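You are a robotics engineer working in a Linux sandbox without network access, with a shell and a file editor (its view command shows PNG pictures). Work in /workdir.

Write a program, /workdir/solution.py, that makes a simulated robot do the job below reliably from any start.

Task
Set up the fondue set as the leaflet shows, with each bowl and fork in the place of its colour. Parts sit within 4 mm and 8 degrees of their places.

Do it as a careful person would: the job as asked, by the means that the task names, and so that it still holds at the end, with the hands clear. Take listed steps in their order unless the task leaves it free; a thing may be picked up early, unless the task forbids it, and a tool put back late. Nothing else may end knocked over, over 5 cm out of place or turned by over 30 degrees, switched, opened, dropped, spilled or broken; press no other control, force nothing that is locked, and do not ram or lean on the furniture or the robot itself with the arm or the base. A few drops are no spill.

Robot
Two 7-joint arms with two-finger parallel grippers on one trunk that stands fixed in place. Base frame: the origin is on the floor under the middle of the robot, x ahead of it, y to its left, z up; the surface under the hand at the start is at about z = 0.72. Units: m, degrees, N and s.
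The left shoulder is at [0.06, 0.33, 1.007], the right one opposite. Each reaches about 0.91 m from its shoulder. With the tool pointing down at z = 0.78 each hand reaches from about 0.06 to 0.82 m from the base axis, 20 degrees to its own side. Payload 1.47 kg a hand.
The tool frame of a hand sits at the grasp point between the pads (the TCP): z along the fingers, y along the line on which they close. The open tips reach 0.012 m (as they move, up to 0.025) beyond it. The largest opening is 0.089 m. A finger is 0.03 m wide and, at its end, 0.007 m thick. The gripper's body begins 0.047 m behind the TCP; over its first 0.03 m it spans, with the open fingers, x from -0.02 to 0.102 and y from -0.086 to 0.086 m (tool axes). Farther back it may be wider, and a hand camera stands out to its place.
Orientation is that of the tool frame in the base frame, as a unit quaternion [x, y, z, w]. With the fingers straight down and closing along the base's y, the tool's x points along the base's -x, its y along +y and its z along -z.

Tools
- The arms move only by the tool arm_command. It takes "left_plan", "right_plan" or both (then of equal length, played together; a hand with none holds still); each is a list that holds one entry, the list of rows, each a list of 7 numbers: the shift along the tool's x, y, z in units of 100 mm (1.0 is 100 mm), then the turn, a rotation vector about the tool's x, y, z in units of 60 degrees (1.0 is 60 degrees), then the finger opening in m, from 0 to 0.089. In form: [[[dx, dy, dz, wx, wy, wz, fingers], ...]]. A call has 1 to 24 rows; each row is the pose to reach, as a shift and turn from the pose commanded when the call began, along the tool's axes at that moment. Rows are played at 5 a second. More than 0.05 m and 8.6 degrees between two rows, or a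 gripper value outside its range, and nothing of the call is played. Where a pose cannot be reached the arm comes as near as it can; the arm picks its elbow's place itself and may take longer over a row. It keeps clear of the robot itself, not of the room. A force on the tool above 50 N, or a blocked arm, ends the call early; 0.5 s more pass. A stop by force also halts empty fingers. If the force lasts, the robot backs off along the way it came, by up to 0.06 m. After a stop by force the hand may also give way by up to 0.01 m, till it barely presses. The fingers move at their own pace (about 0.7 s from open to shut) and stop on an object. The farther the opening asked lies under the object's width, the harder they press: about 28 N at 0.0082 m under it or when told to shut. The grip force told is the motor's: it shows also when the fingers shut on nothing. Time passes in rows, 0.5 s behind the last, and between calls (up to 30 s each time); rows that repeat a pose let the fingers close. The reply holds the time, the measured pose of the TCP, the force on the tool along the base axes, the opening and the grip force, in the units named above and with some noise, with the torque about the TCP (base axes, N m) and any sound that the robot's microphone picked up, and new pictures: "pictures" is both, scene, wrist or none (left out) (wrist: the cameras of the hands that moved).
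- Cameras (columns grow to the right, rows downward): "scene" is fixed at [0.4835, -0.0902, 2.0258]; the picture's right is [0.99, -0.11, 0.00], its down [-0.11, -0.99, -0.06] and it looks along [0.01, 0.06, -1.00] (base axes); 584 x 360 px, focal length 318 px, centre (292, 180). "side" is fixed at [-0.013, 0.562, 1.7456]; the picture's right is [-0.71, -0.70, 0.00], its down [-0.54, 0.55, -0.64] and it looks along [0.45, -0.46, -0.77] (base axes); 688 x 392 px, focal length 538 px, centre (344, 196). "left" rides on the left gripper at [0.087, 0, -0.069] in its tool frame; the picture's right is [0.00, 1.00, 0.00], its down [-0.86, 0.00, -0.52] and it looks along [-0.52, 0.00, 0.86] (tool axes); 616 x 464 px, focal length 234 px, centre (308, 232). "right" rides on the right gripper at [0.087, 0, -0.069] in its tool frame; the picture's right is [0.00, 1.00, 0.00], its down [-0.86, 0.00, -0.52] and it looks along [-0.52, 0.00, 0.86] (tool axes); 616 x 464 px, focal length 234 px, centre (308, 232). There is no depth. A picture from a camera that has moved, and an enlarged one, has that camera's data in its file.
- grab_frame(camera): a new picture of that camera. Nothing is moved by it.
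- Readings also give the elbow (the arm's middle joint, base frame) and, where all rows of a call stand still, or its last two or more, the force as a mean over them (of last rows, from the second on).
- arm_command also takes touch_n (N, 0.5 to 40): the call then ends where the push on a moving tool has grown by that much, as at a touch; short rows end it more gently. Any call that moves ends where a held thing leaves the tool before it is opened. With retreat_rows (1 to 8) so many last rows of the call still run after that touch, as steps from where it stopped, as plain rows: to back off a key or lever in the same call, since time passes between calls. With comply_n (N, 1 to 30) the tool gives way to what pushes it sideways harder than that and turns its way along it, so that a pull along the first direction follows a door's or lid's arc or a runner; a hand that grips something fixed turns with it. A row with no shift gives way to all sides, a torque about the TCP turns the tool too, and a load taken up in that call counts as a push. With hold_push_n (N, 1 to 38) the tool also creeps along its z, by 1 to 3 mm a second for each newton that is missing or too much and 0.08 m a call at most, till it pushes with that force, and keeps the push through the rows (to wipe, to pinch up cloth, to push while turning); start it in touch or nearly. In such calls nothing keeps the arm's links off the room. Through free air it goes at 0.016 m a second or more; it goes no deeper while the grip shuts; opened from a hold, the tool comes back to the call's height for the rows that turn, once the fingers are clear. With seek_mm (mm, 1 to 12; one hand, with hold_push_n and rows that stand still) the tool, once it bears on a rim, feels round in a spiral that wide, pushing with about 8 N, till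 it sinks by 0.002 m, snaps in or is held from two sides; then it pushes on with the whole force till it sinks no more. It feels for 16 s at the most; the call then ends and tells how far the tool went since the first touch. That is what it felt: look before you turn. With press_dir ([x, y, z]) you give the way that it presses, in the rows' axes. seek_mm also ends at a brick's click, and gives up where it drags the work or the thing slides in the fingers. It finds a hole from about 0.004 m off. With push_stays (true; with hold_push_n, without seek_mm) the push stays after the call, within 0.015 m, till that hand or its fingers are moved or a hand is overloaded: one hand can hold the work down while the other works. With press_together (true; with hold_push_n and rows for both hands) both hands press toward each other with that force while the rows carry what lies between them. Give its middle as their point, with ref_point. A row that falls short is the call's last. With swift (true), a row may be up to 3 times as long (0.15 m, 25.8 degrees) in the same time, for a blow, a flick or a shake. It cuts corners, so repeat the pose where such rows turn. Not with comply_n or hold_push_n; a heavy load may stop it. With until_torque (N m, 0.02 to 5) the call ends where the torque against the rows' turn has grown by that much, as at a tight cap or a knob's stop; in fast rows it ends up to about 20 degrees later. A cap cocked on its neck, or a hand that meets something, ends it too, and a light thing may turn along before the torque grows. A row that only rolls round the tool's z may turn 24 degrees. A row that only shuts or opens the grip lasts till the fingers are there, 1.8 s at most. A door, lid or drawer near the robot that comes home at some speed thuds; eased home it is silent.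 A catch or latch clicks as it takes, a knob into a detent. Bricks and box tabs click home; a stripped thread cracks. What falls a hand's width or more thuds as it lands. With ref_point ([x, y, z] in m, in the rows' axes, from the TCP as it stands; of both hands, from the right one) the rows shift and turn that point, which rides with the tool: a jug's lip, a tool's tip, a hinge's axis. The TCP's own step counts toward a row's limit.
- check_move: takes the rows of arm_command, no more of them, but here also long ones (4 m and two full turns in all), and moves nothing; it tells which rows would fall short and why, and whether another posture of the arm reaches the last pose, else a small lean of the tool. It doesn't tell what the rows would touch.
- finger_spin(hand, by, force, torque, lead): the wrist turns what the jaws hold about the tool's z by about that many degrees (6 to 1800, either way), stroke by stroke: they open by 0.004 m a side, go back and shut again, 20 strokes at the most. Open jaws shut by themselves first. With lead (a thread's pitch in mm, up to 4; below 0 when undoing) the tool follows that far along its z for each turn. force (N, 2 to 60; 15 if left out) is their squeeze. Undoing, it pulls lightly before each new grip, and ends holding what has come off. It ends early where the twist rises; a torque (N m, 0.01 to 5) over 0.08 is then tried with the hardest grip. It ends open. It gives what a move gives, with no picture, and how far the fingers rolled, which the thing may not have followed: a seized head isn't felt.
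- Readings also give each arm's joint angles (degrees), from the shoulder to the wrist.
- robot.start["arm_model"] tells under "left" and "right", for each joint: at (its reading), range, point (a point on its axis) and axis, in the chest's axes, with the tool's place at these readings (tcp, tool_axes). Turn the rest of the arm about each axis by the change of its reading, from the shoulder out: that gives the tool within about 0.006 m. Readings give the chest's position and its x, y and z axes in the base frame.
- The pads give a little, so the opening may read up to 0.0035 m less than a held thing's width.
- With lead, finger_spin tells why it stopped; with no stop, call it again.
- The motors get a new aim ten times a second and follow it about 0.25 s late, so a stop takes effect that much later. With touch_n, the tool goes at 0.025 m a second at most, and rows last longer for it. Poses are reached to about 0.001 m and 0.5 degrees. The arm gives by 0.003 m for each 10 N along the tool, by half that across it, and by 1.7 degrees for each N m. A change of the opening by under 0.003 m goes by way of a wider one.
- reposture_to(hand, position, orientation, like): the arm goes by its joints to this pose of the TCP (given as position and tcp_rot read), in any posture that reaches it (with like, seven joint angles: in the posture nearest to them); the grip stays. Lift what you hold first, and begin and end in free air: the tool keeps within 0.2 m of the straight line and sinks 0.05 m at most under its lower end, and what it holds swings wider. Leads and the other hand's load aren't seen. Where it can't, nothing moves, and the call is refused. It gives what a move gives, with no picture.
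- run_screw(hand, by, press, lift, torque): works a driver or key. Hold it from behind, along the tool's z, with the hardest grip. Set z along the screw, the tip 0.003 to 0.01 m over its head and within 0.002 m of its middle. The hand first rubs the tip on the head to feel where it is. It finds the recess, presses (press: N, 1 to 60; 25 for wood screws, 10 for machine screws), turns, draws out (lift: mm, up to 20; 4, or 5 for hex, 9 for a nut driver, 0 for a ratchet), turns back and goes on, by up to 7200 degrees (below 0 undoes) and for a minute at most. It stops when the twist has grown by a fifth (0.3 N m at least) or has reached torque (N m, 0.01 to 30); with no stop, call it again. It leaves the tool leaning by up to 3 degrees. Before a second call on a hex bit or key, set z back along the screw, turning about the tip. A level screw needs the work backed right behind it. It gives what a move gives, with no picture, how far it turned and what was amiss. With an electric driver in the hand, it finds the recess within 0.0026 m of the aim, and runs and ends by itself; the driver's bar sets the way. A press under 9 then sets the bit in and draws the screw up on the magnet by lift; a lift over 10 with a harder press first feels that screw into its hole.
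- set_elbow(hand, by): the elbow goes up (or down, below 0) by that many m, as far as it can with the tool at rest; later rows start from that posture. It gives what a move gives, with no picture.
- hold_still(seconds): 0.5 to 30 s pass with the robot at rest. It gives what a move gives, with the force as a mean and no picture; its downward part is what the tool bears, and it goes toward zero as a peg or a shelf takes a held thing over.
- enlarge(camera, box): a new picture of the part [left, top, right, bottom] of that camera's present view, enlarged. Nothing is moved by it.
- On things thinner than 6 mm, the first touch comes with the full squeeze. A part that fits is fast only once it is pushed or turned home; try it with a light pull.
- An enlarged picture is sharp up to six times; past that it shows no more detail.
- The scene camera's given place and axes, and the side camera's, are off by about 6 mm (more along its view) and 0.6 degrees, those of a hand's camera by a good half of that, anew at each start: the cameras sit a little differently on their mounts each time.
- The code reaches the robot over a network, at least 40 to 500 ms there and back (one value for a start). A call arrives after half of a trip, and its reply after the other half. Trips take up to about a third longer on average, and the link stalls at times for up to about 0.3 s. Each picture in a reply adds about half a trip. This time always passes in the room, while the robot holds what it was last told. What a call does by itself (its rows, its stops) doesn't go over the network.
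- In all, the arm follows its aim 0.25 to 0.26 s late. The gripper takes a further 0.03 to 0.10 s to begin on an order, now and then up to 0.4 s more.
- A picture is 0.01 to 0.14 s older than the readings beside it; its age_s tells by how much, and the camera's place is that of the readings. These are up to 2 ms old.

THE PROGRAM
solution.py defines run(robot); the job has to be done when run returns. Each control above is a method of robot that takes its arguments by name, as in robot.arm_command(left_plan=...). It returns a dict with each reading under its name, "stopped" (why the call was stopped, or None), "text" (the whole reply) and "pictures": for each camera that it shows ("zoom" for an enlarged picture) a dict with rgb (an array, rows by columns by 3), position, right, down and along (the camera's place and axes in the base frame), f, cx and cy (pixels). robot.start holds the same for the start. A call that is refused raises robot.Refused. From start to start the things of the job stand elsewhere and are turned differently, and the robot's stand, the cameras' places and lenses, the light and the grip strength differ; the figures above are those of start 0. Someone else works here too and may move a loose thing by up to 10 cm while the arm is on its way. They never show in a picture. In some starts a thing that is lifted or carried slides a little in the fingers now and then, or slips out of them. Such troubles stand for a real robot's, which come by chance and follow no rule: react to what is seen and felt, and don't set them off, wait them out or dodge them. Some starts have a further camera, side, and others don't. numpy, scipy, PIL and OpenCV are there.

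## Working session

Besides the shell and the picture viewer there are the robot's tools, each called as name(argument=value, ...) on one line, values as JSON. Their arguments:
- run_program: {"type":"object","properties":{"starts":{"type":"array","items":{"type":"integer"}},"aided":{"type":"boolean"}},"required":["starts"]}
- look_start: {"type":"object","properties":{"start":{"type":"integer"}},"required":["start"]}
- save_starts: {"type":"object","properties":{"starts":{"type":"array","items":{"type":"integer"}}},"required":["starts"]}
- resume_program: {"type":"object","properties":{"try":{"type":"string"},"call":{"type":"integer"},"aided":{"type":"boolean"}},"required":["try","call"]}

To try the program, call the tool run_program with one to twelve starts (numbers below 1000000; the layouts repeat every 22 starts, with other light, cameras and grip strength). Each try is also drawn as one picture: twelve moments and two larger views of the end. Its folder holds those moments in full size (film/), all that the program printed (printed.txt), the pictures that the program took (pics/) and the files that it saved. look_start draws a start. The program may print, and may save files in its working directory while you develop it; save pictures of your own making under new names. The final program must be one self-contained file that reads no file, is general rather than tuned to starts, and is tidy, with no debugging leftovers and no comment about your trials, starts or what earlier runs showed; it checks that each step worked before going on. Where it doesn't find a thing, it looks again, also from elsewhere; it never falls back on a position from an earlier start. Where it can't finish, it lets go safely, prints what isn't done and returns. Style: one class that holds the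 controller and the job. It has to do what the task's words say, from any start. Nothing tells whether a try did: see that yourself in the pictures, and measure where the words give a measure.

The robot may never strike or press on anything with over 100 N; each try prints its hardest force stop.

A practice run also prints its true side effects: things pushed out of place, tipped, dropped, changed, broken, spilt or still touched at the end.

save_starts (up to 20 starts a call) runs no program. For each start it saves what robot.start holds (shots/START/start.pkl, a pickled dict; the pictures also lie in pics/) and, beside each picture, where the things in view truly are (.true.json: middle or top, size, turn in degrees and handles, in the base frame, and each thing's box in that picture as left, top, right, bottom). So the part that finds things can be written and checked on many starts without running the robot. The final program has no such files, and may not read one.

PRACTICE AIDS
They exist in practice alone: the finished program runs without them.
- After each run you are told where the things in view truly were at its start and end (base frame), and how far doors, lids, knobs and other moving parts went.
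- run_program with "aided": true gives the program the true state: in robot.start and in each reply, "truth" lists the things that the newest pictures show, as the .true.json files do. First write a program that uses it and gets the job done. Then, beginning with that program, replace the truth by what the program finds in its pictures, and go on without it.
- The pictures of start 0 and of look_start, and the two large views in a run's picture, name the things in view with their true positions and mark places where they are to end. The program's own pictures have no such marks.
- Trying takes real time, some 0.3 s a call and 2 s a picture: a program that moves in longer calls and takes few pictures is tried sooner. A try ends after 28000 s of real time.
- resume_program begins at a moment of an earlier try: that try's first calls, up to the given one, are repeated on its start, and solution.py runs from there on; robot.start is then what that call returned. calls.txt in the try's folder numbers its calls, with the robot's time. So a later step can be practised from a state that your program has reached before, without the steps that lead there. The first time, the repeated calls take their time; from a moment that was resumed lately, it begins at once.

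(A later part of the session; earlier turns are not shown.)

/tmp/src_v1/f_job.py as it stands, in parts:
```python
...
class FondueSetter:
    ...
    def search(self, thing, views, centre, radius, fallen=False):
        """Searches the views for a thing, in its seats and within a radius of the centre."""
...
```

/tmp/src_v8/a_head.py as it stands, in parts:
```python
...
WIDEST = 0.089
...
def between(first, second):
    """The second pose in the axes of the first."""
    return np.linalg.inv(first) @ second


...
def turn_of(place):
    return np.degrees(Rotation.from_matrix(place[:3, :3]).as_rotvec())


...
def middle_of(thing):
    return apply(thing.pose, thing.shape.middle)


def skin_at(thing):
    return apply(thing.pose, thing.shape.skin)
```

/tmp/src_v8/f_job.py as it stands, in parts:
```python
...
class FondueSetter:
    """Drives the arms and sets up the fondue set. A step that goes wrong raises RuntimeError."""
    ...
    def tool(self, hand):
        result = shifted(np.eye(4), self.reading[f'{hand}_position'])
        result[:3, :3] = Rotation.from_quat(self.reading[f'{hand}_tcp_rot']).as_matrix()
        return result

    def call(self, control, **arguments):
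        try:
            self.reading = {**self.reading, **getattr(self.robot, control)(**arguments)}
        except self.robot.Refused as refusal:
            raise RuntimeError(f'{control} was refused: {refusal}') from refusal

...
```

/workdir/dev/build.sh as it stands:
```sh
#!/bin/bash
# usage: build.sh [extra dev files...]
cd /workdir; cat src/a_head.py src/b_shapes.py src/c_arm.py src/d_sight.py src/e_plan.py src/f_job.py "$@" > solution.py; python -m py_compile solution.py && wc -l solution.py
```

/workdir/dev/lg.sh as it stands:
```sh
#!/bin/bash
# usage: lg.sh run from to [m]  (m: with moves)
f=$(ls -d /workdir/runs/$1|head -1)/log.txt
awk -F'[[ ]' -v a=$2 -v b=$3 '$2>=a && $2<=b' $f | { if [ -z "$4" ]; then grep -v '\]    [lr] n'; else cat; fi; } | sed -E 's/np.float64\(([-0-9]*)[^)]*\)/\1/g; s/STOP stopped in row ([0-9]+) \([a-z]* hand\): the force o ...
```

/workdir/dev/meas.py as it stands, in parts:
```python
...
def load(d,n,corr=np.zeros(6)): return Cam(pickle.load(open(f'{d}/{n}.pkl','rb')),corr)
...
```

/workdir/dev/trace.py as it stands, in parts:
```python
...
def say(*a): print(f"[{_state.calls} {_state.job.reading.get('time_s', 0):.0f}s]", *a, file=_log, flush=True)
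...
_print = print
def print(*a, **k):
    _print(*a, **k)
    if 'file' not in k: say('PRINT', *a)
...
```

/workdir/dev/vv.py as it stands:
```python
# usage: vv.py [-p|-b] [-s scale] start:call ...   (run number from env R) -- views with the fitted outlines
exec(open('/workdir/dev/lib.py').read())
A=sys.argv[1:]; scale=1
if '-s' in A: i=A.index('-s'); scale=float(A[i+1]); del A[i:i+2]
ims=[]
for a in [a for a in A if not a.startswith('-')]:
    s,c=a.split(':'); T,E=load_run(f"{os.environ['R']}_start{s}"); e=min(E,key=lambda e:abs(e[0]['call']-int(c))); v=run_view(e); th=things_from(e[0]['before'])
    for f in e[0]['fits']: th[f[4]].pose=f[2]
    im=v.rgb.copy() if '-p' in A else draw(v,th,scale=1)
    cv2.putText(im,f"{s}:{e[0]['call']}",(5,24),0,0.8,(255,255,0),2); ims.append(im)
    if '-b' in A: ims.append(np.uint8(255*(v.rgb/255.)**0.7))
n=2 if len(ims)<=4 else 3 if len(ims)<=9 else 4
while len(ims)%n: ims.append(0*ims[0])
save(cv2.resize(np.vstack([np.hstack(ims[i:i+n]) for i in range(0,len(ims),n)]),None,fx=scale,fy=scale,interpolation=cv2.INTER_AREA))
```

```bash
cd /workdir && W=190 dev/lg.sh 023_start233 44 78 m; echo; W=190 dev/lg.sh 023_start238 390 415 m
```

```text
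44 cup OK 0.74 moved [1.1 0.6 2.3] [.454 -.246 .732] tilt 0.0
45 l n4 T4 at [.452 -.244 .780] [-42.4 10.1 -0.1] miss [-0.3 1.5 0.6] 0.4 w 58.9 F [-0.7, 0.7, 0.3] el 88 
46 l n4 T4 at [0.453 -.246 .758] [-41.8 9.9 -0.2] miss [-0.2 -0.6 -1.6] 0.3 w 58.9 F [-0.2, 0.1, 0.3] el 88 
47 l n3 at [.453 -.246 .758] [-41.8 10. -0.2] miss [0.1 0.1 0.2] 0.2 w 45.1 F [0.3, -1.2, -0.1] el 88 
48 l n6 T20 at [.452 -.246 .804] [-41.8 9.9 -0.2] miss [-0.5 0.3 0.9] 0.2 w 45.1 F [0.3, 0.2, -0.7] el 87 
49 l n15 at [.619 -0.117 .805] [-46.3 10.2 -0.1] miss [1.3 0.8 -1.7] 0.2 w 45.1 F [-0.4, -0.6, -0.7] el 83 
50 cup OK 0.75 moved [0.7 0.6 -0.4] [.620 -.117 .779] tilt 0.2
50 board OK 0.67 moved [0.4 -0.1 -0.] [.638 -0.12 0.779] tilt 0.0
51 l n3 T4 at [.616 -.118 .787] [-46.4 10.3 0.3] miss [-1.1 -0.5 -0.5] 0.3 w 45.1 F [0.1, -0.2, -0.4] el 84 
52 l n14 T4 at [.617 -.118 0.78] [-46.4 10.3 0.4] miss [0.1 -0.4 16.7] 0.4 w 45.1 F [0.2, 0.9, -1.0] el 82 TOUCH r8
53 l n7 SEEK at [.613 -.117 .770] [-46.4 10.6 0.] miss [-4. 1.4 -9.7] 0.5 w 45.1 F [6.1, -5.6, 2.1] el 83 
54 l n5 T4 at [.613 -.117 .770] [-46.5 10.7 -0.] miss [0. 0.2 7.1] 0.2 w 45.1 F [3.8, -3.5, -0.2] el 83 TOUCH r3
54 set_in True left 0.1
55 l n3 at [.613 -.117 .770] [-46.5 10.5 -0.1] miss [0.1 -0.1 -0.1] 0.2 w 59.2 F [0.5, 0.2, -0.2] el 83 
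56 l n6 T15 at [.610 -.116 .813] [-46.5 10. 0.] miss [-2.6 1. 0.9] 0.8 w 59.2 F [0.6, -0.8, -0.2] el 79 
58 l n4 at [.646 -.080 0.834] [-46.5 9.9 0.1] miss [-0.3 1.7 0.8] 0.1 w 59.2 F [0.7, -0.2, 0.2] el 75 
59 cup OK 0.64 moved [-2. -0.6 0.1] [.616 -.119 .744] tilt 0.1
59 seat cup board True
59 DONE cup
59 PLAN tea light right lean -0 width 38 cost 0.31 to ('cup', (0, 0, 16), 90)
60 l n23 at [.329 .552 1.1177] [30. -0.1 -0.4] miss [-0.1 2.6 -2.3] 0.5 w 59.2 F [-0.6, 0.2, -0.8] el 41 
61 r n22 at [.500 -.639 .810] [59.4 -1.4 -0.1] miss [0.6 1.7 -0.1] 0.3 w 51.9 F [-0.5, 0.2, 0.6] el 71 
63 r n4 at [.541 -.668 .790] [58.9 -1.7 0.2] miss [-1.1 -1.7 -0.5] 0.4 w 51.9 F [0.8, 0.4, -0.2] el 77 
64 tea light OK 0.71 moved [-0.2 -1.1 0.2] [.542 -.668 0.728] tilt 0.0
65 r n4 T4 at [.542 -.669 .770] [56.7 0.2 -0.1] miss [0.4 -0.8 0.3] 0.2 w 51.9 F [0.0, 0.5, -0.9] el 74 
66 r n3 T4 at [.542 -.668 0.753] [56.8 -0.1 0.2] miss [0.4 0.6 0.4] 0.3 w 51.9 F [0.8, 0.6, 0.3] el 76 
67 r n3 at [.542 -.668 0.753] [56.8 -0.1 0.2] miss [0.2 0. 0.] 0.0 w 38.1 F [-1.1, 0.0, -0.4] el 76 
68 r n6 T20 at [.541 -.668 .797] [56.8 -0.1 0.2] miss [-1.7 0.1 -0.5] 0.0 w 38.1 F [0.0, 0.3, -0.4] el 75 
69 r n24 at [.554 -.329 .856] [56.8 -0.1 0.1] miss [2.3 -0.4 1.5] 0.1 w 38.1 F [1.4, -0.1, -0.4] el 30 
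70 r n18 at [.615 -.118 .812] [55.2 0.3 -0.2] miss [-1.4 0.3 -1.1] 0.4 w 38.1 F [-0.4, 0.0, 0.4] el 45 
71 tea light OK 0.82 moved [0. -0.2 -0.1] [.615 -0.119 .787] tilt 0.5
71 board OK 0.67 moved [-4. 0.1 0.] [.634 -.119 0.779] tilt 0.0
72 r n3 T4 at [.614 -.118 .793] [55.5 0.2 0.7] miss [0.7 0.4 -1.2] 0.3 w 38.1 F [0.4, 0.4, -1.0] el 43 
73 r n11 T4 at [.614 -.119 .781] [55.1 -0.2 0.2] miss [1.3 -1. 7.1] 0.5 w 38.1 F [-1.1, 0.3, 0.7] el 45 TOUCH r10
73 set_in True left 0.1
74 r n3 at [.614 -.119 .781] [55.1 -0.2 0.2] miss [-0.6 0.1 0.1] 0.0 w 51.2 F [0.3, 0.4, -0.2] el 45 
75 r n5 T15 at [.615 -0.119 .818] [55.1 -0. 0.2] miss [0.5 0.6 0.4] 0.1 w 51.5 F [-0.1, -0.8, -0.1] el 42 
77 r n4 at [.573 -.090 .840] [55.2 -0.2 0.5] miss [-0.9 -0.5 1.4] 0.4 w 51.1 F [-0.8, -0.7, -0.2] el 36 
78 tea light OK 0.93 moved [1.7 -0.4 0.2] [.614 -.119 .756] tilt 2.6
78 seat tea light cup True
78 DONE tea light
78 PLAN leg right lean 10 width 12 cost 0.11 to ('board', (2, 47, 12), 180)

390 yellow fork OK 0.42 moved [-0.3 0.5 -0.4] [.585 .060 .940] tilt 0.3
390 board OK 0.51 moved [-0.1 0.2 0.] [.504 .024 0.779] tilt 0.0
391 l n3 T4 at [.583 .063 .986] [-53.5 10.5 0.] miss [-0.2 0.4 0.3] 0.2 w 12.9 F [0.0, -0.1, 0.0] el 42 
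392 l n22 T4 at [.583 .063 .981] [-53.5 10.5 0.1] miss [0.3 0.2 93.8] 0.3 w 12.9 F [-0.4, 0.7, 0.9] el 40 TOUCH r3
393 l n4 T20 at [.583 0.064 1.0049] [-53.5 10.5 0.] miss [-0.5 0.8 -0.4] 0.1 w 12.9 F [0.3, -0.1, -1.0] el 38 
393 set_in False left 110.6
394 l n4 at [.584 .062 1.0054] [-53.4 3.1 -0.4] miss [0.6 0.1 -0.] 0.3 w 12.9 F [-0.4, -0.2, -0.8] el 46 
395 yellow fork OK 0.46 moved [-0.2 0.2 -0.2] [.586 .060 .940] tilt 0.0
395 board OK 0.51 moved [0.2 -0. 0.] [.504 .024 0.779] tilt 0.0
396 l n3 T4 at [.585 .059 .987] [-53.5 -4.4 -0.] miss [0. -1.2 0.8] 0.2 w 12.9 F [0.0, -0.3, -1.2] el 50 
397 l n22 T4 at [.585 .060 .981] [-53.4 -4.3 0.] miss [0.3 -0.8 93.9] 0.3 w 12.9 F [-0.1, 0.4, 0.6] el 50 TOUCH r3
398 l n4 T20 at [.585 .060 1.0046] [-53.4 -4.4 -0.] miss [-0.6 0.6 -1.] 0.1 w 12.9 F [0.1, -0.3, 0.1] el 43 
398 set_in False left 110.0
398 PRINT Setback: the yellow fork does not go where it should.
399 l n24 at [.472 .191 .990] [-79.2 39.9 -0.2] miss [-0.7 -0.8 1.4] 0.2 w 12.9 F [-0.2, 0.3, -0.7] el 80 
401 l n24 at [.402 .053 1.0078] [-14.4 32.9 0.1] miss [0.5 0.4 -0.8] 0.2 w 12.9 F [0.4, 0.1, -0.4] el 91 
402 l n11 at [3.7540e-01 5.0000e-04 1.0156e+00] [10.7 30. -0.4] miss [-0.2 -0.4 0.2] 0.3 w 12.9 F [0.1, -0.6, -1.0] el 137 
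403 board OK 0.81 moved [-0.2 0.2 0.] [.504 .025 0.779] tilt 0.0
403 PLAN yellow fork left lean 3 width 13 cost 3.17 to ('board', (-24, 105, 32), 180)
404 set_elbow 0.032 None el 137 -> 40 tool moved 0.3
405 l n24 at [.562 .056 1.0069] [-45.5 6.1 -0.3] miss [1.5 1. 0.2] 0.4 w 12.9 F [-0.4, 0.0, 0.5] el 7 
406 l n5 at [.583 .061 1.0048] [-53.7 3. 0.1] miss [-1.2 -0.4 -0.8] 0.4 w 12.9 F [-0.6, 0.1, -0.1] el 8 
407 yellow fork OK 0.54 moved [-0.2 0.4 -0.3] [.584 .061 .939] tilt 0.5
407 board OK 0.56 moved [0.1 -0.1 0.] [.504 0.025 0.779] tilt 0.0
408 l n3 T4 at [.583 .061 .987] [-53.6 2.9 0.1] miss [-0.9 -0.5 0.5] 0.4 w 12.9 F [1.2, -0.2, -0.6] el 12 
409 l n22 T4 at [.585 .061 .909] [-53.6 3.2 -0.3] miss [0.7 0.2 21.2] 0.3 w 12.9 F [-0.3, -0.9, 1.4] el 12 TOUCH r19
410 l n7 SEEK at [.586 0.061 .895] [-54.4 4. -1.] miss [1.4 -0.9 -13.2] 1.3 w 12.9 F [-2.2, -2.5, 3.4] el 14 
411 l n3 T4 at [.586 .060 .895] [-53.9 3.9 -0.8] miss [-0.4 -0.3 8.] 0.6 w 12.9 F [0.4, -0.1, 2.3] el 10 TOUCH r2
411 set_in True left 1.0
412 l n3 at [.586 .060 .895] [-53.9 4. -0.9] miss [0.1 0. 0.] 0.1 w 26.4 F [0.6, 0.2, 0.3] el 10 
413 l n8 T15 at [.587 .061 .964] [-53.9 4. -0.9] miss [0.6 0.1 -0.6] 0.1 w 26.8 F [0.2, 0.2, -0.9] el 10 
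415 l n4 at [.628 .090 .984] [-53.9 4. -0.9] miss [0.4 -0.5 0.2] 0.0 w 26.8 F [-0.4, 0.0, 0.6] el 9 
```

```bash
cd /workdir && export OMP_NUM_THREADS=1; W=150 dev/lg.sh 023_start230 236 275; R=023 python dev/vv.py -s 0.75 230:241 230:239 238:395 238:393 231:239 233:71
```

```text
236 red bowl OK 0.81 moved [0.8 0.7 -0.] [.560 .098 .753] tilt 0.1
236 seat red bowl board True
236 DONE red bowl
236 PLAN blue fork left lean 30 width 13 cost 0.64 to ('board', (72, 105, 32), 180)
241 blue fork FAILED 0.42 moved [-0.1 -0.3 0.8] [0.762 .334 .824] tilt 0.1
245 rack OK 0.74 moved [-0.5 0.2 0.] [.646 .309 0.776] tilt 0.0
245 PRINT Setback: the blue fork is not where it was.
246 set_elbow 0.149 None el 290 -> 59 tool moved 0.8
248 spot_anyhow blue fork False
254 set_elbow 0.103 None el 198 -> 46 tool moved 0.8
257 blue fork OK 0.79 moved [.761 .335 .824] tilt 0.5
257 seat blue fork rack False
257 spot_anyhow blue fork True
257 PLAN blue fork left lean 30 width 13 cost 0.73 to ('board', (72, 105, 32), 180)
261 blue fork OK 0.44 moved [-0.2 -0.6 0.2] [.761 .334 .824] tilt 0.0
261 seat blue fork rack False
268 blue fork OK 0.48 moved [-0.6 0.4 0.6] [.678 -.105 .941] tilt 0.4
268 board OK 0.66 moved [-0.2 -0.1 0.] [.604 -.022 0.779] tilt 0.0
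270 set_in True left 0.4
275 blue fork OK 0.83 moved [0.8 0.2 1.1] [.678 -.105 .831] tilt 0.0
275 seat blue fork board True
```

View /tmp/m.png

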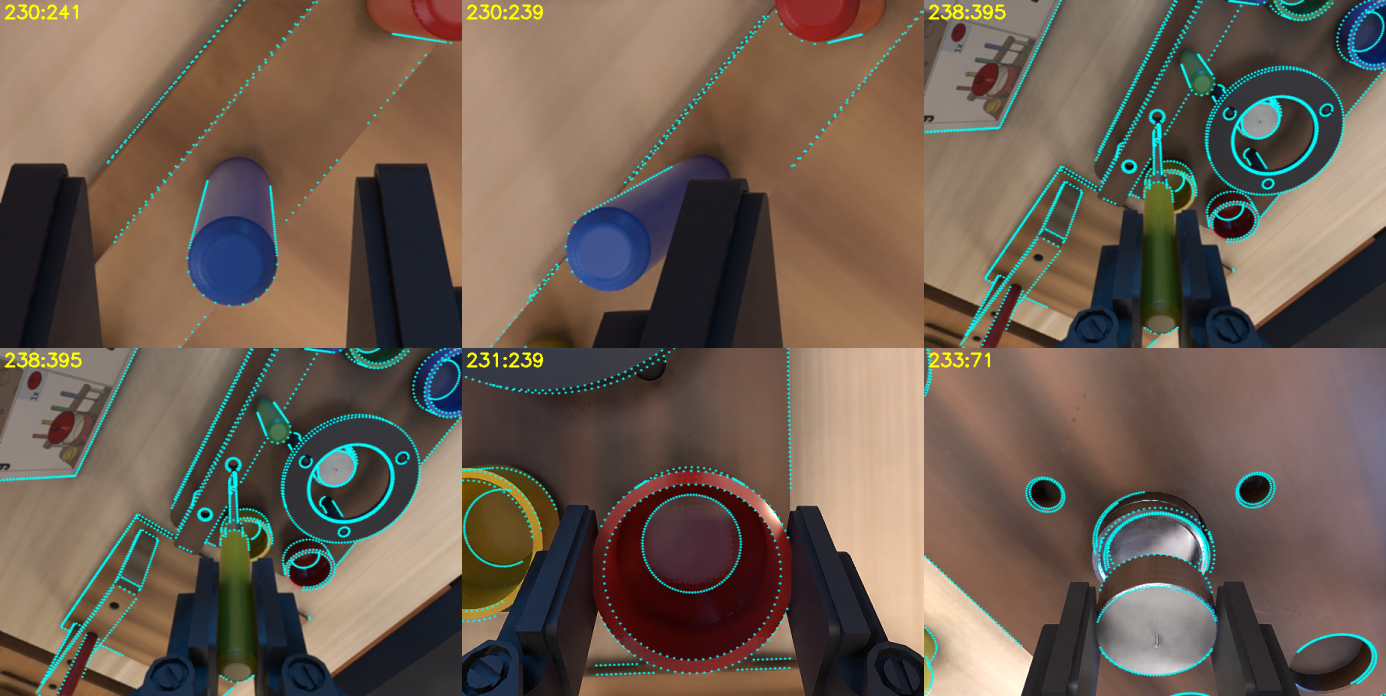

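```bash
cd /workdir && cat dev/drops.py; cat > /tmp/sl.py <<'EOF'
import glob,re,os
for f in sorted(glob.glob('/workdir/runs/0[12][0-9]_*/log.txt')):
    r=os.path.basename(os.path.dirname(f))
    if r[:3] in('017','019') or int(r[:3])<15: continue
    L=open(f).read().split('\n')
    for i,l in enumerate(L):
        m=re.search(r'^\[(\d+) .*Setback: the (.*) slipped',l)
        if m:
            mv=[x for x in L[max(0,i-3):i] if ' at [' in x][-1]
            kind='lift' if 'T20' in mv else 'down' if 'T4' in mv or 'SEEK' in mv else 'travel r'+(re.search(r'row (\d+)',mv) or [0,'?'])[1]
            acc=next((x for x in L[i:] if f'accept {m[2]} OK' in x),'')
            done=next((x for x in L[i:] if f'DONE {m[2]}' in x),'[0 ')
            a=re.search(r'moved.*?\[([^\]]*)\] tilt ([\d.]+)',acc)
            print(r,m[1],m[2],kind,'z',re.search(r'at \[([^\]]*)\]',mv)[1].split()[2],'->',a and (a[1].split('[')[-1],a[2]),'calls',int(done[1:].split()[0])-int(m[1]), 'OK' if 'is set up' in '\n'.join(L[-6:]) else 'FAIL')
EOF
python /tmp/sl.py; ls -d runs/01[568]_* runs/02* | wc -l
```

```text
# usage: drops.py run [all]  -- where dropped parts landed and how the recovery went
exec(open('/workdir/dev/lib.py').read())
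import re,collections
NAMES={'cup':'candle cup','tea light':'tea light','ring':'pot ring','pot':'fondue pot','lid':'fondue lid','leg':'stand leg'}
def tname(n): return NAMES.get(n) or (n.replace('bowl','dip bowl').replace('fork','fondue fork'))
for d in sorted(glob.glob(ROOT+f'runs/{sys.argv[1]}_start*'),key=lambda d:int(d.split('start')[-1])):
    L=open(d+'/log.txt').read().split('\n'); T=pickle.load(open(d+'/trace.pkl','rb'))['views']; s=d.split('start')[-1]
    for i,l in enumerate(L):
        m=re.match(r'\[(\d+) \d+s\] DROP (.*) \[(.*)\] foot (\S+)',l)
        if not m: continue
        c,name=int(m[1]),m[2]; at=np.array(m[3].split(),float)
        j=next((j for j in range(i,len(L)) if 'RESULT '+name in L[j] or 'GIVEUP' in L[j]),len(L)-1); ok=' ok ' in L[j]
        if ok and len(sys.argv)<3: continue
        before=[v for v in T if v['call']<c][-1]; board=before['before'][0][3]; land=None
        old=[x['centre'] for v in T if c-60<v['call']<c for x in v['truth'] if x['name']==tname(name)]
        for v in [v for v in T if v['call']>c][:8]:
            cs=[x for x in v['truth'] if x['name']==tname(name) and (name!='leg' or x['tilt']>20)]
            if cs: land=min(cs,key=lambda x:length(np.array(x['centre'])-at)); break
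        sb=collections.Counter(re.sub(r'the |Setback: |\.$|'+name+' ?','',x.split('PRINT ')[1])[:28] for x in L[i+1:j] if 'PRINT' in x and 'slipped' not in x)
        found=sum('spot_anyhow' in x and 'True' in x for x in L[i:j]); nf=sum('spot_anyhow' in x and 'False' in x for x in L[i:j])
        print(f"{s}:{c} {name} fall {float(m[4])-.72:.2f}",'?' if not land else f"moved {length(np.array(land['centre'])[:2]-at[:2]):.2f} {land['centre']} brd {(unapply(board,np.array(land['centre']))/MM).round().astype(int)} t{land['tilt']}",'ok' if ok else 'FAIL',f'+{found}-{nf}',dict(sb))
015_start19 93 cup lift z 0.8037 -> (' 0.5102 -0.0294  0.7439', '1.1') calls 64 FAIL
015_start19 182 cup lift z 0.8112 -> (' 0.5098 -0.031   0.7447', '0.4') calls 9 FAIL
015_start4 254 yellow bowl travel r7 z 0.8548 -> (' 0.425  -0.0773  0.7464', '69.7') calls 24 OK
015_start8 116 leg travel r17 z 0.8561 -> (' 0.4185 -0.1356  0.7257', '88.5') calls -116 FAIL
016_start8 196 yellow bowl travel r8 z 0.831 -> ('0.4592 0.1038 0.7489', '0.4') calls 24 FAIL
016_start8 307 red fork travel r19 z 1.0102 -> ('0.5176 0.0175 0.7271', '90.0') calls -307 FAIL
018_start102 340 lid travel r7 z 0.9518 -> (' 0.6192 -0.4501  0.7489', '11.7') calls 28 OK
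018_start99 181 blue bowl travel r8 z 0.8569 -> ('0.4266 0.4031 0.7404', '0.4') calls 29 OK
020_start114 195 green bowl lift z 0.8043 -> ('0.8543 0.2433 0.7397', '0.2') calls 46 OK
020_start118 175 blue bowl travel r10 z 0.9059 -> ('0.6061 0.1985 0.7495', '0.6') calls 31 OK
020_start123 138 ring travel r15 z 0.8513 -> (' 0.6091 -0.1988  0.78  ', '33.8') calls 24 OK
020_start123 233 red bowl lift z 0.8114 -> ('0.5086 0.2986 0.7454', '15.7') calls 28 OK
020_start126 230 yellow bowl travel r1 z 0.8138 -> ('0.8565 0.2676 0.7406', '0.3') calls 47 OK
020_start127 172 blue bowl travel r8 z 0.9047 -> ('0.8435 0.3803 0.7404', '0.4') calls 26 OK
020_start129 354 pot lift z 0.8317 -> (' 0.3552 -0.2924  0.7547', '8.6') calls 30 OK
021_start201 411 lid lift z 0.8134 -> (' 0.4612 -0.3285  0.7442', '6.0') calls 29 OK
021_start202 151 ring lift z 0.7964 -> (' 0.7088 -0.3841  0.7435', '179.4') calls 50 OK
021_start202 474 pot travel r15 z 0.8801 -> (' 0.6502 -0.2908  0.7702', '45.1') calls 29 OK
021_start205 199 green bowl lift z 0.8023 -> ('0.8445 0.356  0.7405', '0.5') calls 27 OK
021_start209 87 leg travel r8 z 0.8343 -> ('0.5354 0.1272 0.7461', '57.0') calls 28 OK
021_start211 239 blue fork travel r12 z 1.0094 -> ('0.5999 0.1755 0.7348', '90.5') calls 54 OK
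021_start211 256 blue fork travel r8 z 0.8321 -> ('0.59   0.1532 0.7344', '90.3') calls 37 OK
022_start214 359 pot travel r10 z 0.8612 -> (' 0.5941 -0.4848  0.7593', '0.7') calls 25 OK
022_start215 56 cup travel r10 z 0.8062 -> (' 0.4873 -0.041   0.7427', '89.7') calls 36 OK
022_start221 173 blue bowl travel r8 z 0.8161 -> (' 0.4568 -0.0282  0.7643', '0.3') calls 26 OK
022_start221 270 red bowl travel r14 z 0.8142 -> ('0.5277 0.1295 0.756 ', '45.7') calls 37 OK
023_start238 129 leg travel r2 z 0.8349 -> ('0.4207 0.2449 0.7691', '0.2') calls 46 OK
80
```

```bash
cd /workdir && cat > dev/stress.py <<'EOF'


# ======== development: lets parts fall on the way, and goes on past parts that fail
_P = {'cup': 0.6, 'tea light': 0.6, 'leg': 0.45, 'ring': 0.7, 'bowl': 0.0, 'fork': 0.55, 'pot': 0.4, 'lid': 0.5}
_seen = set(); _S = Record(rng=None, tally=[])
_play = FondueSetter.play
def play(J, hand, poses, **o):
    if _S.rng is None: _S.rng = np.random.default_rng(int(abs(J.robot.start['pictures']['scene']['position'][0]) * 1e6))
    if J.load and not o and len(poses) > 6 and id(J.load.part) not in _seen:
        part = J.load.part; _seen.add(id(part))
        if _S.rng.random() < _P[part.kind]:
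            k = int(_S.rng.integers(1, min(17, len(poses) - 2)))
            way = poses[:k + 3]; steps = [between(J.tool(hand), p) for p in way]
            rows = [np.r_[s[:3, 3] / 0.1, turn_of(s) / 60, 0.0 if i < len(way) - 3 else min(WIDEST, J.load.width + 0.02)].tolist() for i, s in enumerate(steps)]
            J.call('arm_command', **{f'{hand}_plan': [rows]}, pictures='none'); part.pose = J.tool(hand) @ np.linalg.inv(J.load.grasp.place)
            say('DROP', part.name, middle_of(part).round(3), f'foot {skin_at(part)[:, 2].min():.3f}'); _S.tally.append([part, _state.calls, None])
            J.call('hold_still', seconds=1)
            return _play(J, hand, [J.tool(hand)] * 4)
    return _play(J, hand, poses, **o)
FondueSetter.play = play
_set_up = FondueSetter.set_up
def set_up(J, part):
    r = _set_up(J, part)
    for t in _S.tally:
        if t[2] is None and t[0] is part and (part.done or part.given_up):
            t[2] = f"{'ok' if part.done else 'FAIL'} in {_state.calls - t[1]}"; say('RESULT', part.name, t[1], t[2])
    return r
FondueSetter.set_up = set_up
def next_part(J):
    out = [p for p in J.parts if not p.done and p.given_up >= 2]
    blocked = {'tea light'} if any(p.kind == 'cup' for p in out) else set()
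    if any(p.kind == 'leg' for p in out): blocked |= {'ring', 'pot', 'lid'}
    if any(p.kind == 'ring' for p in out): blocked |= {'pot', 'lid'}
    if any(p.kind == 'pot' for p in out): blocked |= {'lid'}
    to_do = [p for p in J.parts if not p.done and p.given_up < 2 and p.kind not in blocked]
    return min((p for p in to_do if p.kind == to_do[0].kind), key=lambda p: p.given_up, default=None)
FondueSetter.next_part = next_part
print = lambda *a, **k: _print(*a, **k) if 'file' in k or not a[0].startswith('Setback') else say('PRINT', *a)
EOF
sed -i "s/or 'GIVEUP' in L\[j\])/)/" dev/drops.py; dev/build.sh dev/trace.py dev/stress.py
```

```text
1848 solution.py
```

run_program(starts=[132,135,137,140,143,146,148,151], aided=true)

```text
start 132: the program ran to its end; ended at 1081 s after 366 calls; force stops 0; side effects: none; picture: runs/024_start132/film.png
truly, at the start (base frame, m): fondue board middle [0.543, -0.08, 0.779], turned -1.0 degrees; stand leg middle [0.415, 0.195, 0.768], turned -90.0 degrees; stand leg middle [0.47, 0.195, 0.768], turned -90.0 degrees; stand leg middle [0.525, 0.195, 0.768], turned -90.0 degrees; candle cup middle [0.378, -0.539, 0.732], turned 54.0 degrees; tea light middle [0.311, -0.427, 0.728], turned -75.0 degrees; pot ring middle [0.597, -0.278, 0.744], turned -90.0 degrees; fondue pot middle [0.455, -0.31, 0.758], turned 0.0 degrees; fondue lid middle [0.537, -0.471, 0.75], turned -90.0 degrees; red dip bowl middle [0.499, 0.082, 0.741], turned -45.0 degrees; red fondue fork middle [0.64, 0.245, 0.824], turned -90.0 degrees; yellow dip bowl middle [0.647, 0.408, 0.741], turned -33.0 degrees; yellow fondue fork middle [0.64, 0.345, 0.824], turned -90.0 degrees; green dip bowl middle [0.36, 0.1, 0.741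], turned -15.0 degrees; green fondue fork middle [0.64, 0.195, 0.824], turned -90.0 degrees; blue dip bowl middle [0.521, 0.252, 0.749], turned -32.0 degrees
truly, at the end (base frame, m): fondue board middle [0.543, -0.08, 0.779], turned -1.0 degrees; stand leg middle [0.502, -0.123, 0.77], turned -91.0 degrees; stand leg middle [0.543, -0.053, 0.77], turned -91.0 degrees; stand leg middle [0.583, -0.124, 0.77], turned -92.0 degrees; candle cup middle [0.543, -0.1, 0.744], turned 67.0 degrees; tea light middle [0.544, -0.1, 0.756], turned -85.0 degrees; pot ring middle [0.543, -0.1, 0.804], turned -121.0 degrees; fondue pot middle [0.455, -0.31, 0.758], turned 0.0 degrees; fondue lid middle [0.537, -0.471, 0.75], turned -90.0 degrees; red dip bowl middle [0.43, -0.139, 0.753], turned -46.0 degrees; red fondue fork middle [0.639, 0.245, 0.824], turned -90.0 degrees; yellow dip bowl middle [0.432, -0.055, 0.753], turned 68.0 degrees; yellow fondue fork middle [0.639, 0.344, 0.824], turned -90.0 degrees; green dip bowl middle [0.656, -0.061, 0.753], turned -17.0 degrees; green fondue fork middle [0.569, 0.005, 0.83], turned 113.0 degrees; blue dip bowl middle [0.654, -0.145, 0.753], turned -13.0 degrees
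solution.py:1773: UserWarning: Gimbal lock detected. Setting third angle to zero since it is not possible to uniquely determine all angles.
  if after: after(self, r, *a, **k)
solution.py:1151: UserWarning: Gimbal lock detected. Setting third angle to zero since it is not possible to uniquely determine all angles.
  return clear_path(self.shoulders[hand], start, end, self.span(hand), self.filling(hand), self.obstacles(),
Stopped: the right hand cannot get clear.
The hands may not be clear: the right hand cannot get clear.
Not done: blue fork, green fork, yellow fork, red fork, pot, lid.

start 135: the program ran to its end; ended at 8697 s after 2797 calls; force stops 0; side effects: none; picture: runs/024_start135/film.png
truly, at the start (base frame, m): fondue board middle [0.645, -0.08, 0.779], turned -90.0 degrees; stand leg middle [0.553, 0.148, 0.768], turned -82.0 degrees; stand leg middle [0.607, 0.156, 0.768], turned -82.0 degrees; stand leg middle [0.661, 0.164, 0.768], turned -82.0 degrees; candle cup middle [0.43, -0.539, 0.732], turned 22.0 degrees; tea light middle [0.789, -0.227, 0.728], turned -98.0 degrees; pot ring middle [0.699, -0.341, 0.744], turned -93.0 degrees; fondue pot middle [0.429, -0.125, 0.75], turned -145.0 degrees; fondue lid middle [0.461, -0.33, 0.746], turned 148.0 degrees; red dip bowl middle [0.446, 0.289, 0.741], turned 29.0 degrees; red fondue fork middle [0.768, 0.229, 0.824], turned -82.0 degrees; yellow dip bowl middle [0.439, 0.092, 0.741], turned 86.0 degrees; yellow fondue fork middle [0.755, 0.328, 0.824], turned -82.0 degrees; green dip bowl middle [0.618, 0.332, 0.749], turned 91.0 degrees; green fondue fork middle [0.775, 0.18, 0.824], turned -82.0 degrees; blue dip bowl middle [0.645, 0.259, 0.749], turned 85.0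 degrees
truly, at the end (base frame, m): fondue board middle [0.639, -0.085, 0.779], turned -89.0 degrees; stand leg middle [0.596, -0.126, 0.77], turned -101.0 degrees; stand leg middle [0.595, -0.044, 0.77], turned -78.0 degrees; stand leg middle [0.666, -0.084, 0.77], turned -3.0 degrees; candle cup middle [0.619, -0.085, 0.744], turned -89.0 degrees; tea light middle [0.618, -0.086, 0.756], turned -151.0 degrees; pot ring middle [0.62, -0.085, 0.804], turned -89.0 degrees; fondue pot middle [0.588, -0.083, 0.831], turned -91.0 degrees; fondue lid middle [0.621, -0.084, 0.875], turned 148.0 degrees; red dip bowl middle [0.576, 0.027, 0.753], turned 34.0 degrees; red fondue fork middle [0.723, -0.011, 0.83], turned -85.0 degrees; yellow dip bowl middle [0.66, 0.027, 0.753], turned 47.0 degrees; yellow fondue fork middle [0.724, -0.059, 0.83], turned -89.0 degrees; green dip bowl middle [0.662, -0.197, 0.753], turned 111.0 degrees; green fondue fork middle [0.725, -0.107, 0.83], turned -90.0 degrees; blue dip bowl middle [0.579, -0.197, 0.753], turned 88.0 degrees
solution.py:1773: UserWarning: Gimbal lock detected. Setting third angle to zero since it is not possible to uniquely determine all angles.
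  if after: after(self, r, *a, **k)
The fondue set is set up.

start 137: the program ran to its end; ended at 2081 s after 714 calls; force stops 0; side effects: none; picture: runs/024_start137/film.png
truly, at the start (base frame, m): fondue board middle [0.586, -0.036, 0.779], turned 85.0 degrees; stand leg middle [0.396, 0.188, 0.768], turned -92.0 degrees; stand leg middle [0.451, 0.185, 0.768], turned -92.0 degrees; stand leg middle [0.506, 0.183, 0.768], turned -92.0 degrees; candle cup middle [0.328, -0.519, 0.732], turned 111.0 degrees; tea light middle [0.485, -0.438, 0.736], turned -90.0 degrees; pot ring middle [0.597, -0.278, 0.744], turned -90.0 degrees; fondue pot middle [0.368, -0.3, 0.755], turned 0.0 degrees; fondue lid middle [0.638, -0.484, 0.749], turned 179.0 degrees; red dip bowl middle [0.775, 0.291, 0.741], turned 1.0 degrees; red fondue fork middle [0.623, 0.229, 0.824], turned -92.0 degrees; yellow dip bowl middle [0.566, 0.249, 0.749], turned 26.0 degrees; yellow fondue fork middle [0.627, 0.329, 0.824], turned -92.0 degrees; green dip bowl middle [0.494, 0.409, 0.741], turned 140.0 degrees; green fondue fork middle [0.621, 0.179, 0.824], turned -92.0 degrees; blue dip bowl middle [0.351, 0.255, 0.745], turned -1.0 degrees
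truly, at the end (base frame, m): fondue board middle [0.585, -0.037, 0.779], turned 85.0 degrees; stand leg middle [0.632, 0.0, 0.77], turned -83.0 degrees; stand leg middle [0.625, -0.081, 0.77], turned -61.0 degrees; stand leg middle [0.558, -0.035, 0.77], turned -81.0 degrees; candle cup middle [0.606, -0.039, 0.744], turned 111.0 degrees; tea light middle [0.607, -0.039, 0.756], turned -100.0 degrees; pot ring middle [0.605, -0.039, 0.804], turned -154.0 degrees; fondue pot middle [0.638, -0.041, 0.831], turned 85.0 degrees; fondue lid middle [0.606, -0.039, 0.875], turned -174.0 degrees; red dip bowl middle [0.639, -0.153, 0.753], turned -3.0 degrees; red fondue fork middle [0.495, -0.102, 0.83], turned -93.0 degrees; yellow dip bowl middle [0.555, -0.147, 0.753], turned 33.0 degrees; yellow fondue fork middle [0.499, -0.054, 0.83], turned -95.0 degrees; green dip bowl middle [0.572, 0.076, 0.753], turned 124.0 degrees; green fondue fork middle [0.503, -0.006, 0.83], turned -95.0 degrees; blue dip bowl middle [0.657, 0.069, 0.753], turned -86.0 degrees
The fondue set is set up.

start 140: the program ran to its end; ended at 2056 s after 689 calls; force stops 0; side effects: none; picture: runs/024_start140/film.png
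truly, at the start (base frame, m): fondue board middle [0.591, -0.109, 0.779], turned 4.0 degrees; stand leg middle [0.486, 0.061, 0.768], turned -90.0 degrees; stand leg middle [0.541, 0.061, 0.768], turned -90.0 degrees; stand leg middle [0.596, 0.061, 0.768], turned -90.0 degrees; candle cup middle [0.555, -0.595, 0.732], turned -95.0 degrees; tea light middle [0.591, -0.513, 0.736], turned 25.0 degrees; pot ring middle [0.663, -0.334, 0.744], turned -93.0 degrees; fondue pot middle [0.442, -0.418, 0.758], turned -163.0 degrees; fondue lid middle [0.727, -0.519, 0.75], turned -20.0 degrees; red dip bowl middle [0.743, 0.291, 0.741], turned -2.0 degrees; red fondue fork middle [0.711, 0.11, 0.824], turned -90.0 degrees; yellow dip bowl middle [0.497, 0.151, 0.749], turned -34.0 degrees; yellow fondue fork middle [0.712, 0.21, 0.824], turned -90.0 degrees; green dip bowl middle [0.463, 0.298, 0.741], turned 93.0 degrees; green fondue fork middle [0.711, 0.06, 0.824], turned -90.0 degrees; blue dip bowl middle [0.635, 0.233, 0.749], turned -102.0 degrees
truly, at the end (base frame, m): fondue board middle [0.591, -0.109, 0.779], turned 4.0 degrees; stand leg middle [0.635, -0.149, 0.77], turned -19.0 degrees; stand leg middle [0.553, -0.155, 0.77], turned -86.0 degrees; stand leg middle [0.589, -0.082, 0.77], turned -86.0 degrees; candle cup middle [0.593, -0.129, 0.744], turned -98.0 degrees; tea light middle [0.593, -0.128, 0.756], turned 32.0 degrees; pot ring middle [0.593, -0.128, 0.804], turned -116.0 degrees; fondue pot middle [0.596, -0.159, 0.831], turned 5.0 degrees; fondue lid middle [0.595, -0.128, 0.875], turned -17.0 degrees; red dip bowl middle [0.484, -0.179, 0.753], turned 31.0 degrees; red fondue fork middle [0.68, 0.1, 0.735], turned 9.0 degrees;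 yellow dip bowl middle [0.479, -0.094, 0.753], turned -45.0 degrees; yellow fondue fork middle [0.561, -0.026, 0.83], turned 4.0 degrees; green dip bowl middle [0.701, -0.078, 0.753], turned 89.0 degrees; green fondue fork middle [0.674, 0.017, 0.727], turned 90.0 degrees; blue dip bowl middle [0.708, -0.163, 0.753], turned -68.0 degrees
solution.py:1773: UserWarning: Gimbal lock detected. Setting third angle to zero since it is not possible to uniquely determine all angles.
  if after: after(self, r, *a, **k)
solution.py:1151: UserWarning: Gimbal lock detected. Setting third angle to zero since it is not possible to uniquely determine all angles.
  return clear_path(self.shoulders[hand], start, end, self.span(hand), self.filling(hand), self.obstacles(),
Not done: green fork, red fork.

start 143: the program ran to its end; ended at 3598 s after 1362 calls; force stops 0; side effects: none; picture: runs/024_start143/film.png
truly, at the start (base frame, m): fondue board middle [0.553, -0.03, 0.779], turned -91.0 degrees; stand leg middle [0.415, 0.195, 0.768], turned -90.0 degrees; stand leg middle [0.47, 0.195, 0.768], turned -90.0 degrees; stand leg middle [0.525, 0.195, 0.768], turned -90.0 degrees; candle cup middle [0.333, -0.293, 0.732], turned 131.0 degrees; tea light middle [0.327, -0.392, 0.728], turned 29.0 degrees; pot ring middle [0.597, -0.278, 0.744], turned -90.0 degrees; fondue pot middle [0.455, -0.31, 0.758], turned 0.0 degrees; fondue lid middle [0.597, -0.497, 0.746], turned 150.0 degrees; red dip bowl middle [0.853, 0.358, 0.741], turned -76.0 degrees; red fondue fork middle [0.64, 0.245, 0.824], turned -90.0 degrees; yellow dip bowl middle [0.761, 0.349, 0.741], turned 166.0 degrees; yellow fondue fork middle [0.64, 0.345, 0.824], turned -90.0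 degrees; green dip bowl middle [0.328, 0.196, 0.741], turned -16.0 degrees; green fondue fork middle [0.64, 0.195, 0.824], turned -90.0 degrees; blue dip bowl middle [0.456, 0.407, 0.741], turned -79.0 degrees
truly, at the end (base frame, m): fondue board middle [0.552, -0.029, 0.779], turned -91.0 degrees; stand leg middle [0.508, -0.069, 0.77], turned -91.0 degrees; stand leg middle [0.51, 0.012, 0.77], turned -104.0 degrees; stand leg middle [0.579, -0.03, 0.77], turned -76.0 degrees; candle cup middle [0.533, -0.028, 0.744], turned 134.0 degrees; tea light middle [0.533, -0.027, 0.756], turned 33.0 degrees; pot ring middle [0.502, -0.073, 0.76], turned -87.0 degrees; fondue pot middle [0.455, -0.31, 0.758], turned 0.0 degrees; fondue lid middle [0.597, -0.497, 0.746], turned 150.0 degrees; red dip bowl middle [0.492, 0.084, 0.753], turned -59.0 degrees; red fondue fork middle [0.639, 0.041, 0.83], turned -91.0 degrees; yellow dip bowl middle [0.576, 0.082, 0.753], turned 170.0 degrees; yellow fondue fork middle [0.638, -0.007, 0.83], turned -93.0 degrees; green dip bowl middle [0.483, -0.15, 0.763], turned -146.0 degrees; green fondue fork middle [0.637, -0.055, 0.83], turned -93.0 degrees; blue dip bowl middle [0.571, -0.142, 0.753], turned 80.0 degrees
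Not done: ring, blue bowl, green bowl, pot, lid.

start 146: the program ran to its end; ended at 2332 s after 861 calls; force stops 0; side effects: none; picture: runs/024_start146/film.png
truly, at the start (base frame, m): fondue board middle [0.513, -0.004, 0.779], turned -174.0 degrees; stand leg middle [0.419, 0.201, 0.768], turned -90.0 degrees; stand leg middle [0.474, 0.202, 0.768], turned -90.0 degrees; stand leg middle [0.529, 0.202, 0.768], turned -90.0 degrees; candle cup middle [0.318, -0.487, 0.732], turned 85.0 degrees; tea light middle [0.424, -0.539, 0.728], turned 145.0 degrees; pot ring middle [0.603, -0.254, 0.744], turned -87.0 degrees; fondue pot middle [0.445, -0.285, 0.758], turned 162.0 degrees; fondue lid middle [0.63, -0.411, 0.757], turned 55.0 degrees; red dip bowl middle [0.774, 0.294, 0.741], turned -43.0 degrees; red fondue fork middle [0.644, 0.252, 0.824], turned -90.0 degrees; yellow dip bowl middle [0.559, 0.288, 0.749], turned 156.0 degrees; yellow fondue fork middle [0.644, 0.352, 0.824], turned -90.0 degrees; green dip bowl middle [0.335, 0.172, 0.741], turned -176.0 degrees; green fondue fork middle [0.644, 0.202, 0.824], turned -90.0 degrees; blue dip bowl middle [0.443, 0.298, 0.749], turned 23.0 degrees
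truly, at the end (base frame, m): fondue board middle [0.513, -0.004, 0.779], turned -174.0 degrees; stand leg middle [0.468, 0.036, 0.77], turned -93.0 degrees; stand leg middle [0.516, -0.03, 0.77], turned -120.0 degrees; stand leg middle [0.549, 0.044, 0.77], turned -87.0 degrees; candle cup middle [0.511, 0.017, 0.744], turned 80.0 degrees; tea light middle [0.51, 0.016, 0.756], turned 146.0 degrees; pot ring middle [0.512, 0.016, 0.804], turned -54.0 degrees; fondue pot middle [0.51, 0.047, 0.831], turned -174.0 degrees; fondue lid middle [0.513, 0.016, 0.875], turned 50.0 degrees; red dip bowl middle [0.618, 0.069, 0.753], turned -41.0 degrees; red fondue fork middle [0.594, -0.081, 0.83], turned -174.0 degrees; yellow dip bowl middle [0.627, -0.013, 0.753], turned 173.0 degrees; yellow fondue fork middle [0.546, -0.086, 0.83], turned -176.0 degrees; green dip bowl middle [0.405, -0.036, 0.753], turned 177.0 degrees; green fondue fork middle [0.499, -0.091, 0.83], turned 10.0 degrees; blue dip bowl middle [0.396, 0.047, 0.753], turned -20.0 degrees
The fondue set is set up.

start 148: the program ran to its end; ended at 5177 s after 1515 calls; force stops 0; side effects: none; picture: runs/024_start148/film.png
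truly, at the start (base frame, m): fondue board middle [0.676, -0.132, 0.779], turned 95.0 degrees; stand leg middle [0.515, 0.095, 0.768], turned -90.0 degrees; stand leg middle [0.57, 0.095, 0.768], turned -90.0 degrees; stand leg middle [0.625, 0.095, 0.768], turned -90.0 degrees; candle cup middle [0.496, -0.144, 0.732], turned 43.0 degrees; tea light middle [0.413, -0.381, 0.728], turned 105.0 degrees; pot ring middle [0.692, -0.384, 0.744], turned -85.0 degrees; fondue pot middle [0.55, -0.483, 0.758], turned 176.0 degrees; fondue lid middle [0.753, -0.578, 0.75], turned 32.0 degrees; red dip bowl middle [0.492, 0.309, 0.741], turned -132.0 degrees; red fondue fork middle [0.74, 0.145, 0.824], turned -90.0 degrees; yellow dip bowl middle [0.851, 0.264, 0.741], turned -99.0 degrees; yellow fondue fork middle [0.74, 0.245, 0.824], turned -90.0 degrees; green dip bowl middle [0.648, 0.251, 0.749], turned -94.0 degrees; green fondue fork middle [0.74, 0.095, 0.824], turned -90.0 degrees; blue dip bowl middle [0.408, 0.149, 0.741], turned 123.0 degrees
truly, at the end (base frame, m): fondue board middle [0.676, -0.132, 0.779], turned 95.0 degrees; stand leg middle [0.716, -0.088, 0.77], turned -64.0 degrees; stand leg middle [0.723, -0.17, 0.77], turned -74.0 degrees; stand leg middle [0.649, -0.135, 0.77], turned 132.0 degrees; candle cup middle [0.695, -0.13, 0.744], turned 54.0 degrees; tea light middle [0.695, -0.13, 0.756], turned 99.0 degrees; pot ring middle [0.696, -0.13, 0.804], turned -25.0 degrees; fondue pot middle [0.434, 0.057, 0.75], turned 0.0 degrees; fondue lid middle [0.753, -0.578, 0.75], turned 32.0 degrees; red dip bowl middle [0.747, -0.24, 0.753], turned -125.0 degrees; red fondue fork middle [0.598, -0.211, 0.83], turned -86.0 degrees; yellow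 dip bowl middle [0.663, -0.245, 0.753], turned -44.0 degrees; yellow fondue fork middle [0.686, -0.137, 0.79], turned -50.0 degrees; green dip bowl middle [0.645, -0.023, 0.753], turned -128.0 degrees; green fondue fork middle [0.589, -0.115, 0.83], turned 98.0 degrees; blue dip bowl middle [0.729, -0.015, 0.753], turned -167.0 degrees
Not done: blue fork, yellow fork, pot, lid.

start 151: the program ran to its end; ended at 6672 s after 1696 calls; force stops 0; side effects: none; picture: runs/024_start151/film.png
truly, at the start (base frame, m): fondue board middle [0.53, -0.028, 0.779], turned -88.0 degrees; stand leg middle [0.415, 0.195, 0.768], turned -90.0 degrees; stand leg middle [0.47, 0.195, 0.768], turned -90.0 degrees; stand leg middle [0.525, 0.195, 0.768], turned -90.0 degrees; candle cup middle [0.373, -0.44, 0.737], turned -107.0 degrees; tea light middle [0.474, -0.247, 0.736], turned -115.0 degrees; pot ring middle [0.597, -0.278, 0.744], turned -90.0 degrees; fondue pot middle [0.373, -0.293, 0.756], turned 179.0 degrees; fondue lid middle [0.6, -0.478, 0.75], turned -163.0 degrees; red dip bowl middle [0.82, 0.199, 0.741], turned 102.0 degrees; red fondue fork middle [0.64, 0.245, 0.824], turned -90.0 degrees; yellow dip bowl middle [0.567, 0.256, 0.749], turned -84.0 degrees; yellow fondue fork middle [0.64, 0.345, 0.824], turned -90.0 degrees; green dip bowl middle [0.325, 0.329, 0.741], turned -102.0 degrees; green fondue fork middle [0.64, 0.195, 0.824], turned -90.0 degrees; blue dip bowl middle [0.338, 0.1, 0.741], turned 123.0 degrees
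truly, at the end (base frame, m): fondue board middle [0.53, -0.028, 0.779], turned -88.0 degrees; stand leg middle [0.488, -0.07, 0.77], turned 8.0 degrees; stand leg middle [0.485, 0.011, 0.77], turned 81.0 degrees; stand leg middle [0.557, -0.026, 0.77], turned -98.0 degrees; candle cup middle [0.507, -0.055, 0.835], turned 25.0 degrees; tea light middle [0.474, -0.247, 0.736], turned -115.0 degrees; pot ring middle [0.51, -0.029, 0.804], turned -87.0 degrees; fondue pot middle [0.478, -0.03, 0.831], turned -88.0 degrees; fondue lid middle [0.51, -0.028, 0.878], turned -161.0 degrees; red dip bowl middle [0.464, 0.082, 0.753], turned 46.0 degrees; red fondue fork middle [0.604, 0.16, 0.742], turned 25.0 degrees; yellow dip bowl middle [0.547, 0.086, 0.753], turned -141.0 degrees; yellow fondue fork middle [0.676, 0.09, 0.727], turned 6.0 degrees; green dip bowl middle [0.556, -0.139, 0.753], turned -97.0 degrees; green fondue fork middle [0.616, -0.049, 0.83], turned -88.0 degrees; blue dip bowl middle [0.473, -0.142, 0.753], turned 124.0 degrees
Not done: cup, tea light, yellow fork, red fork.
```

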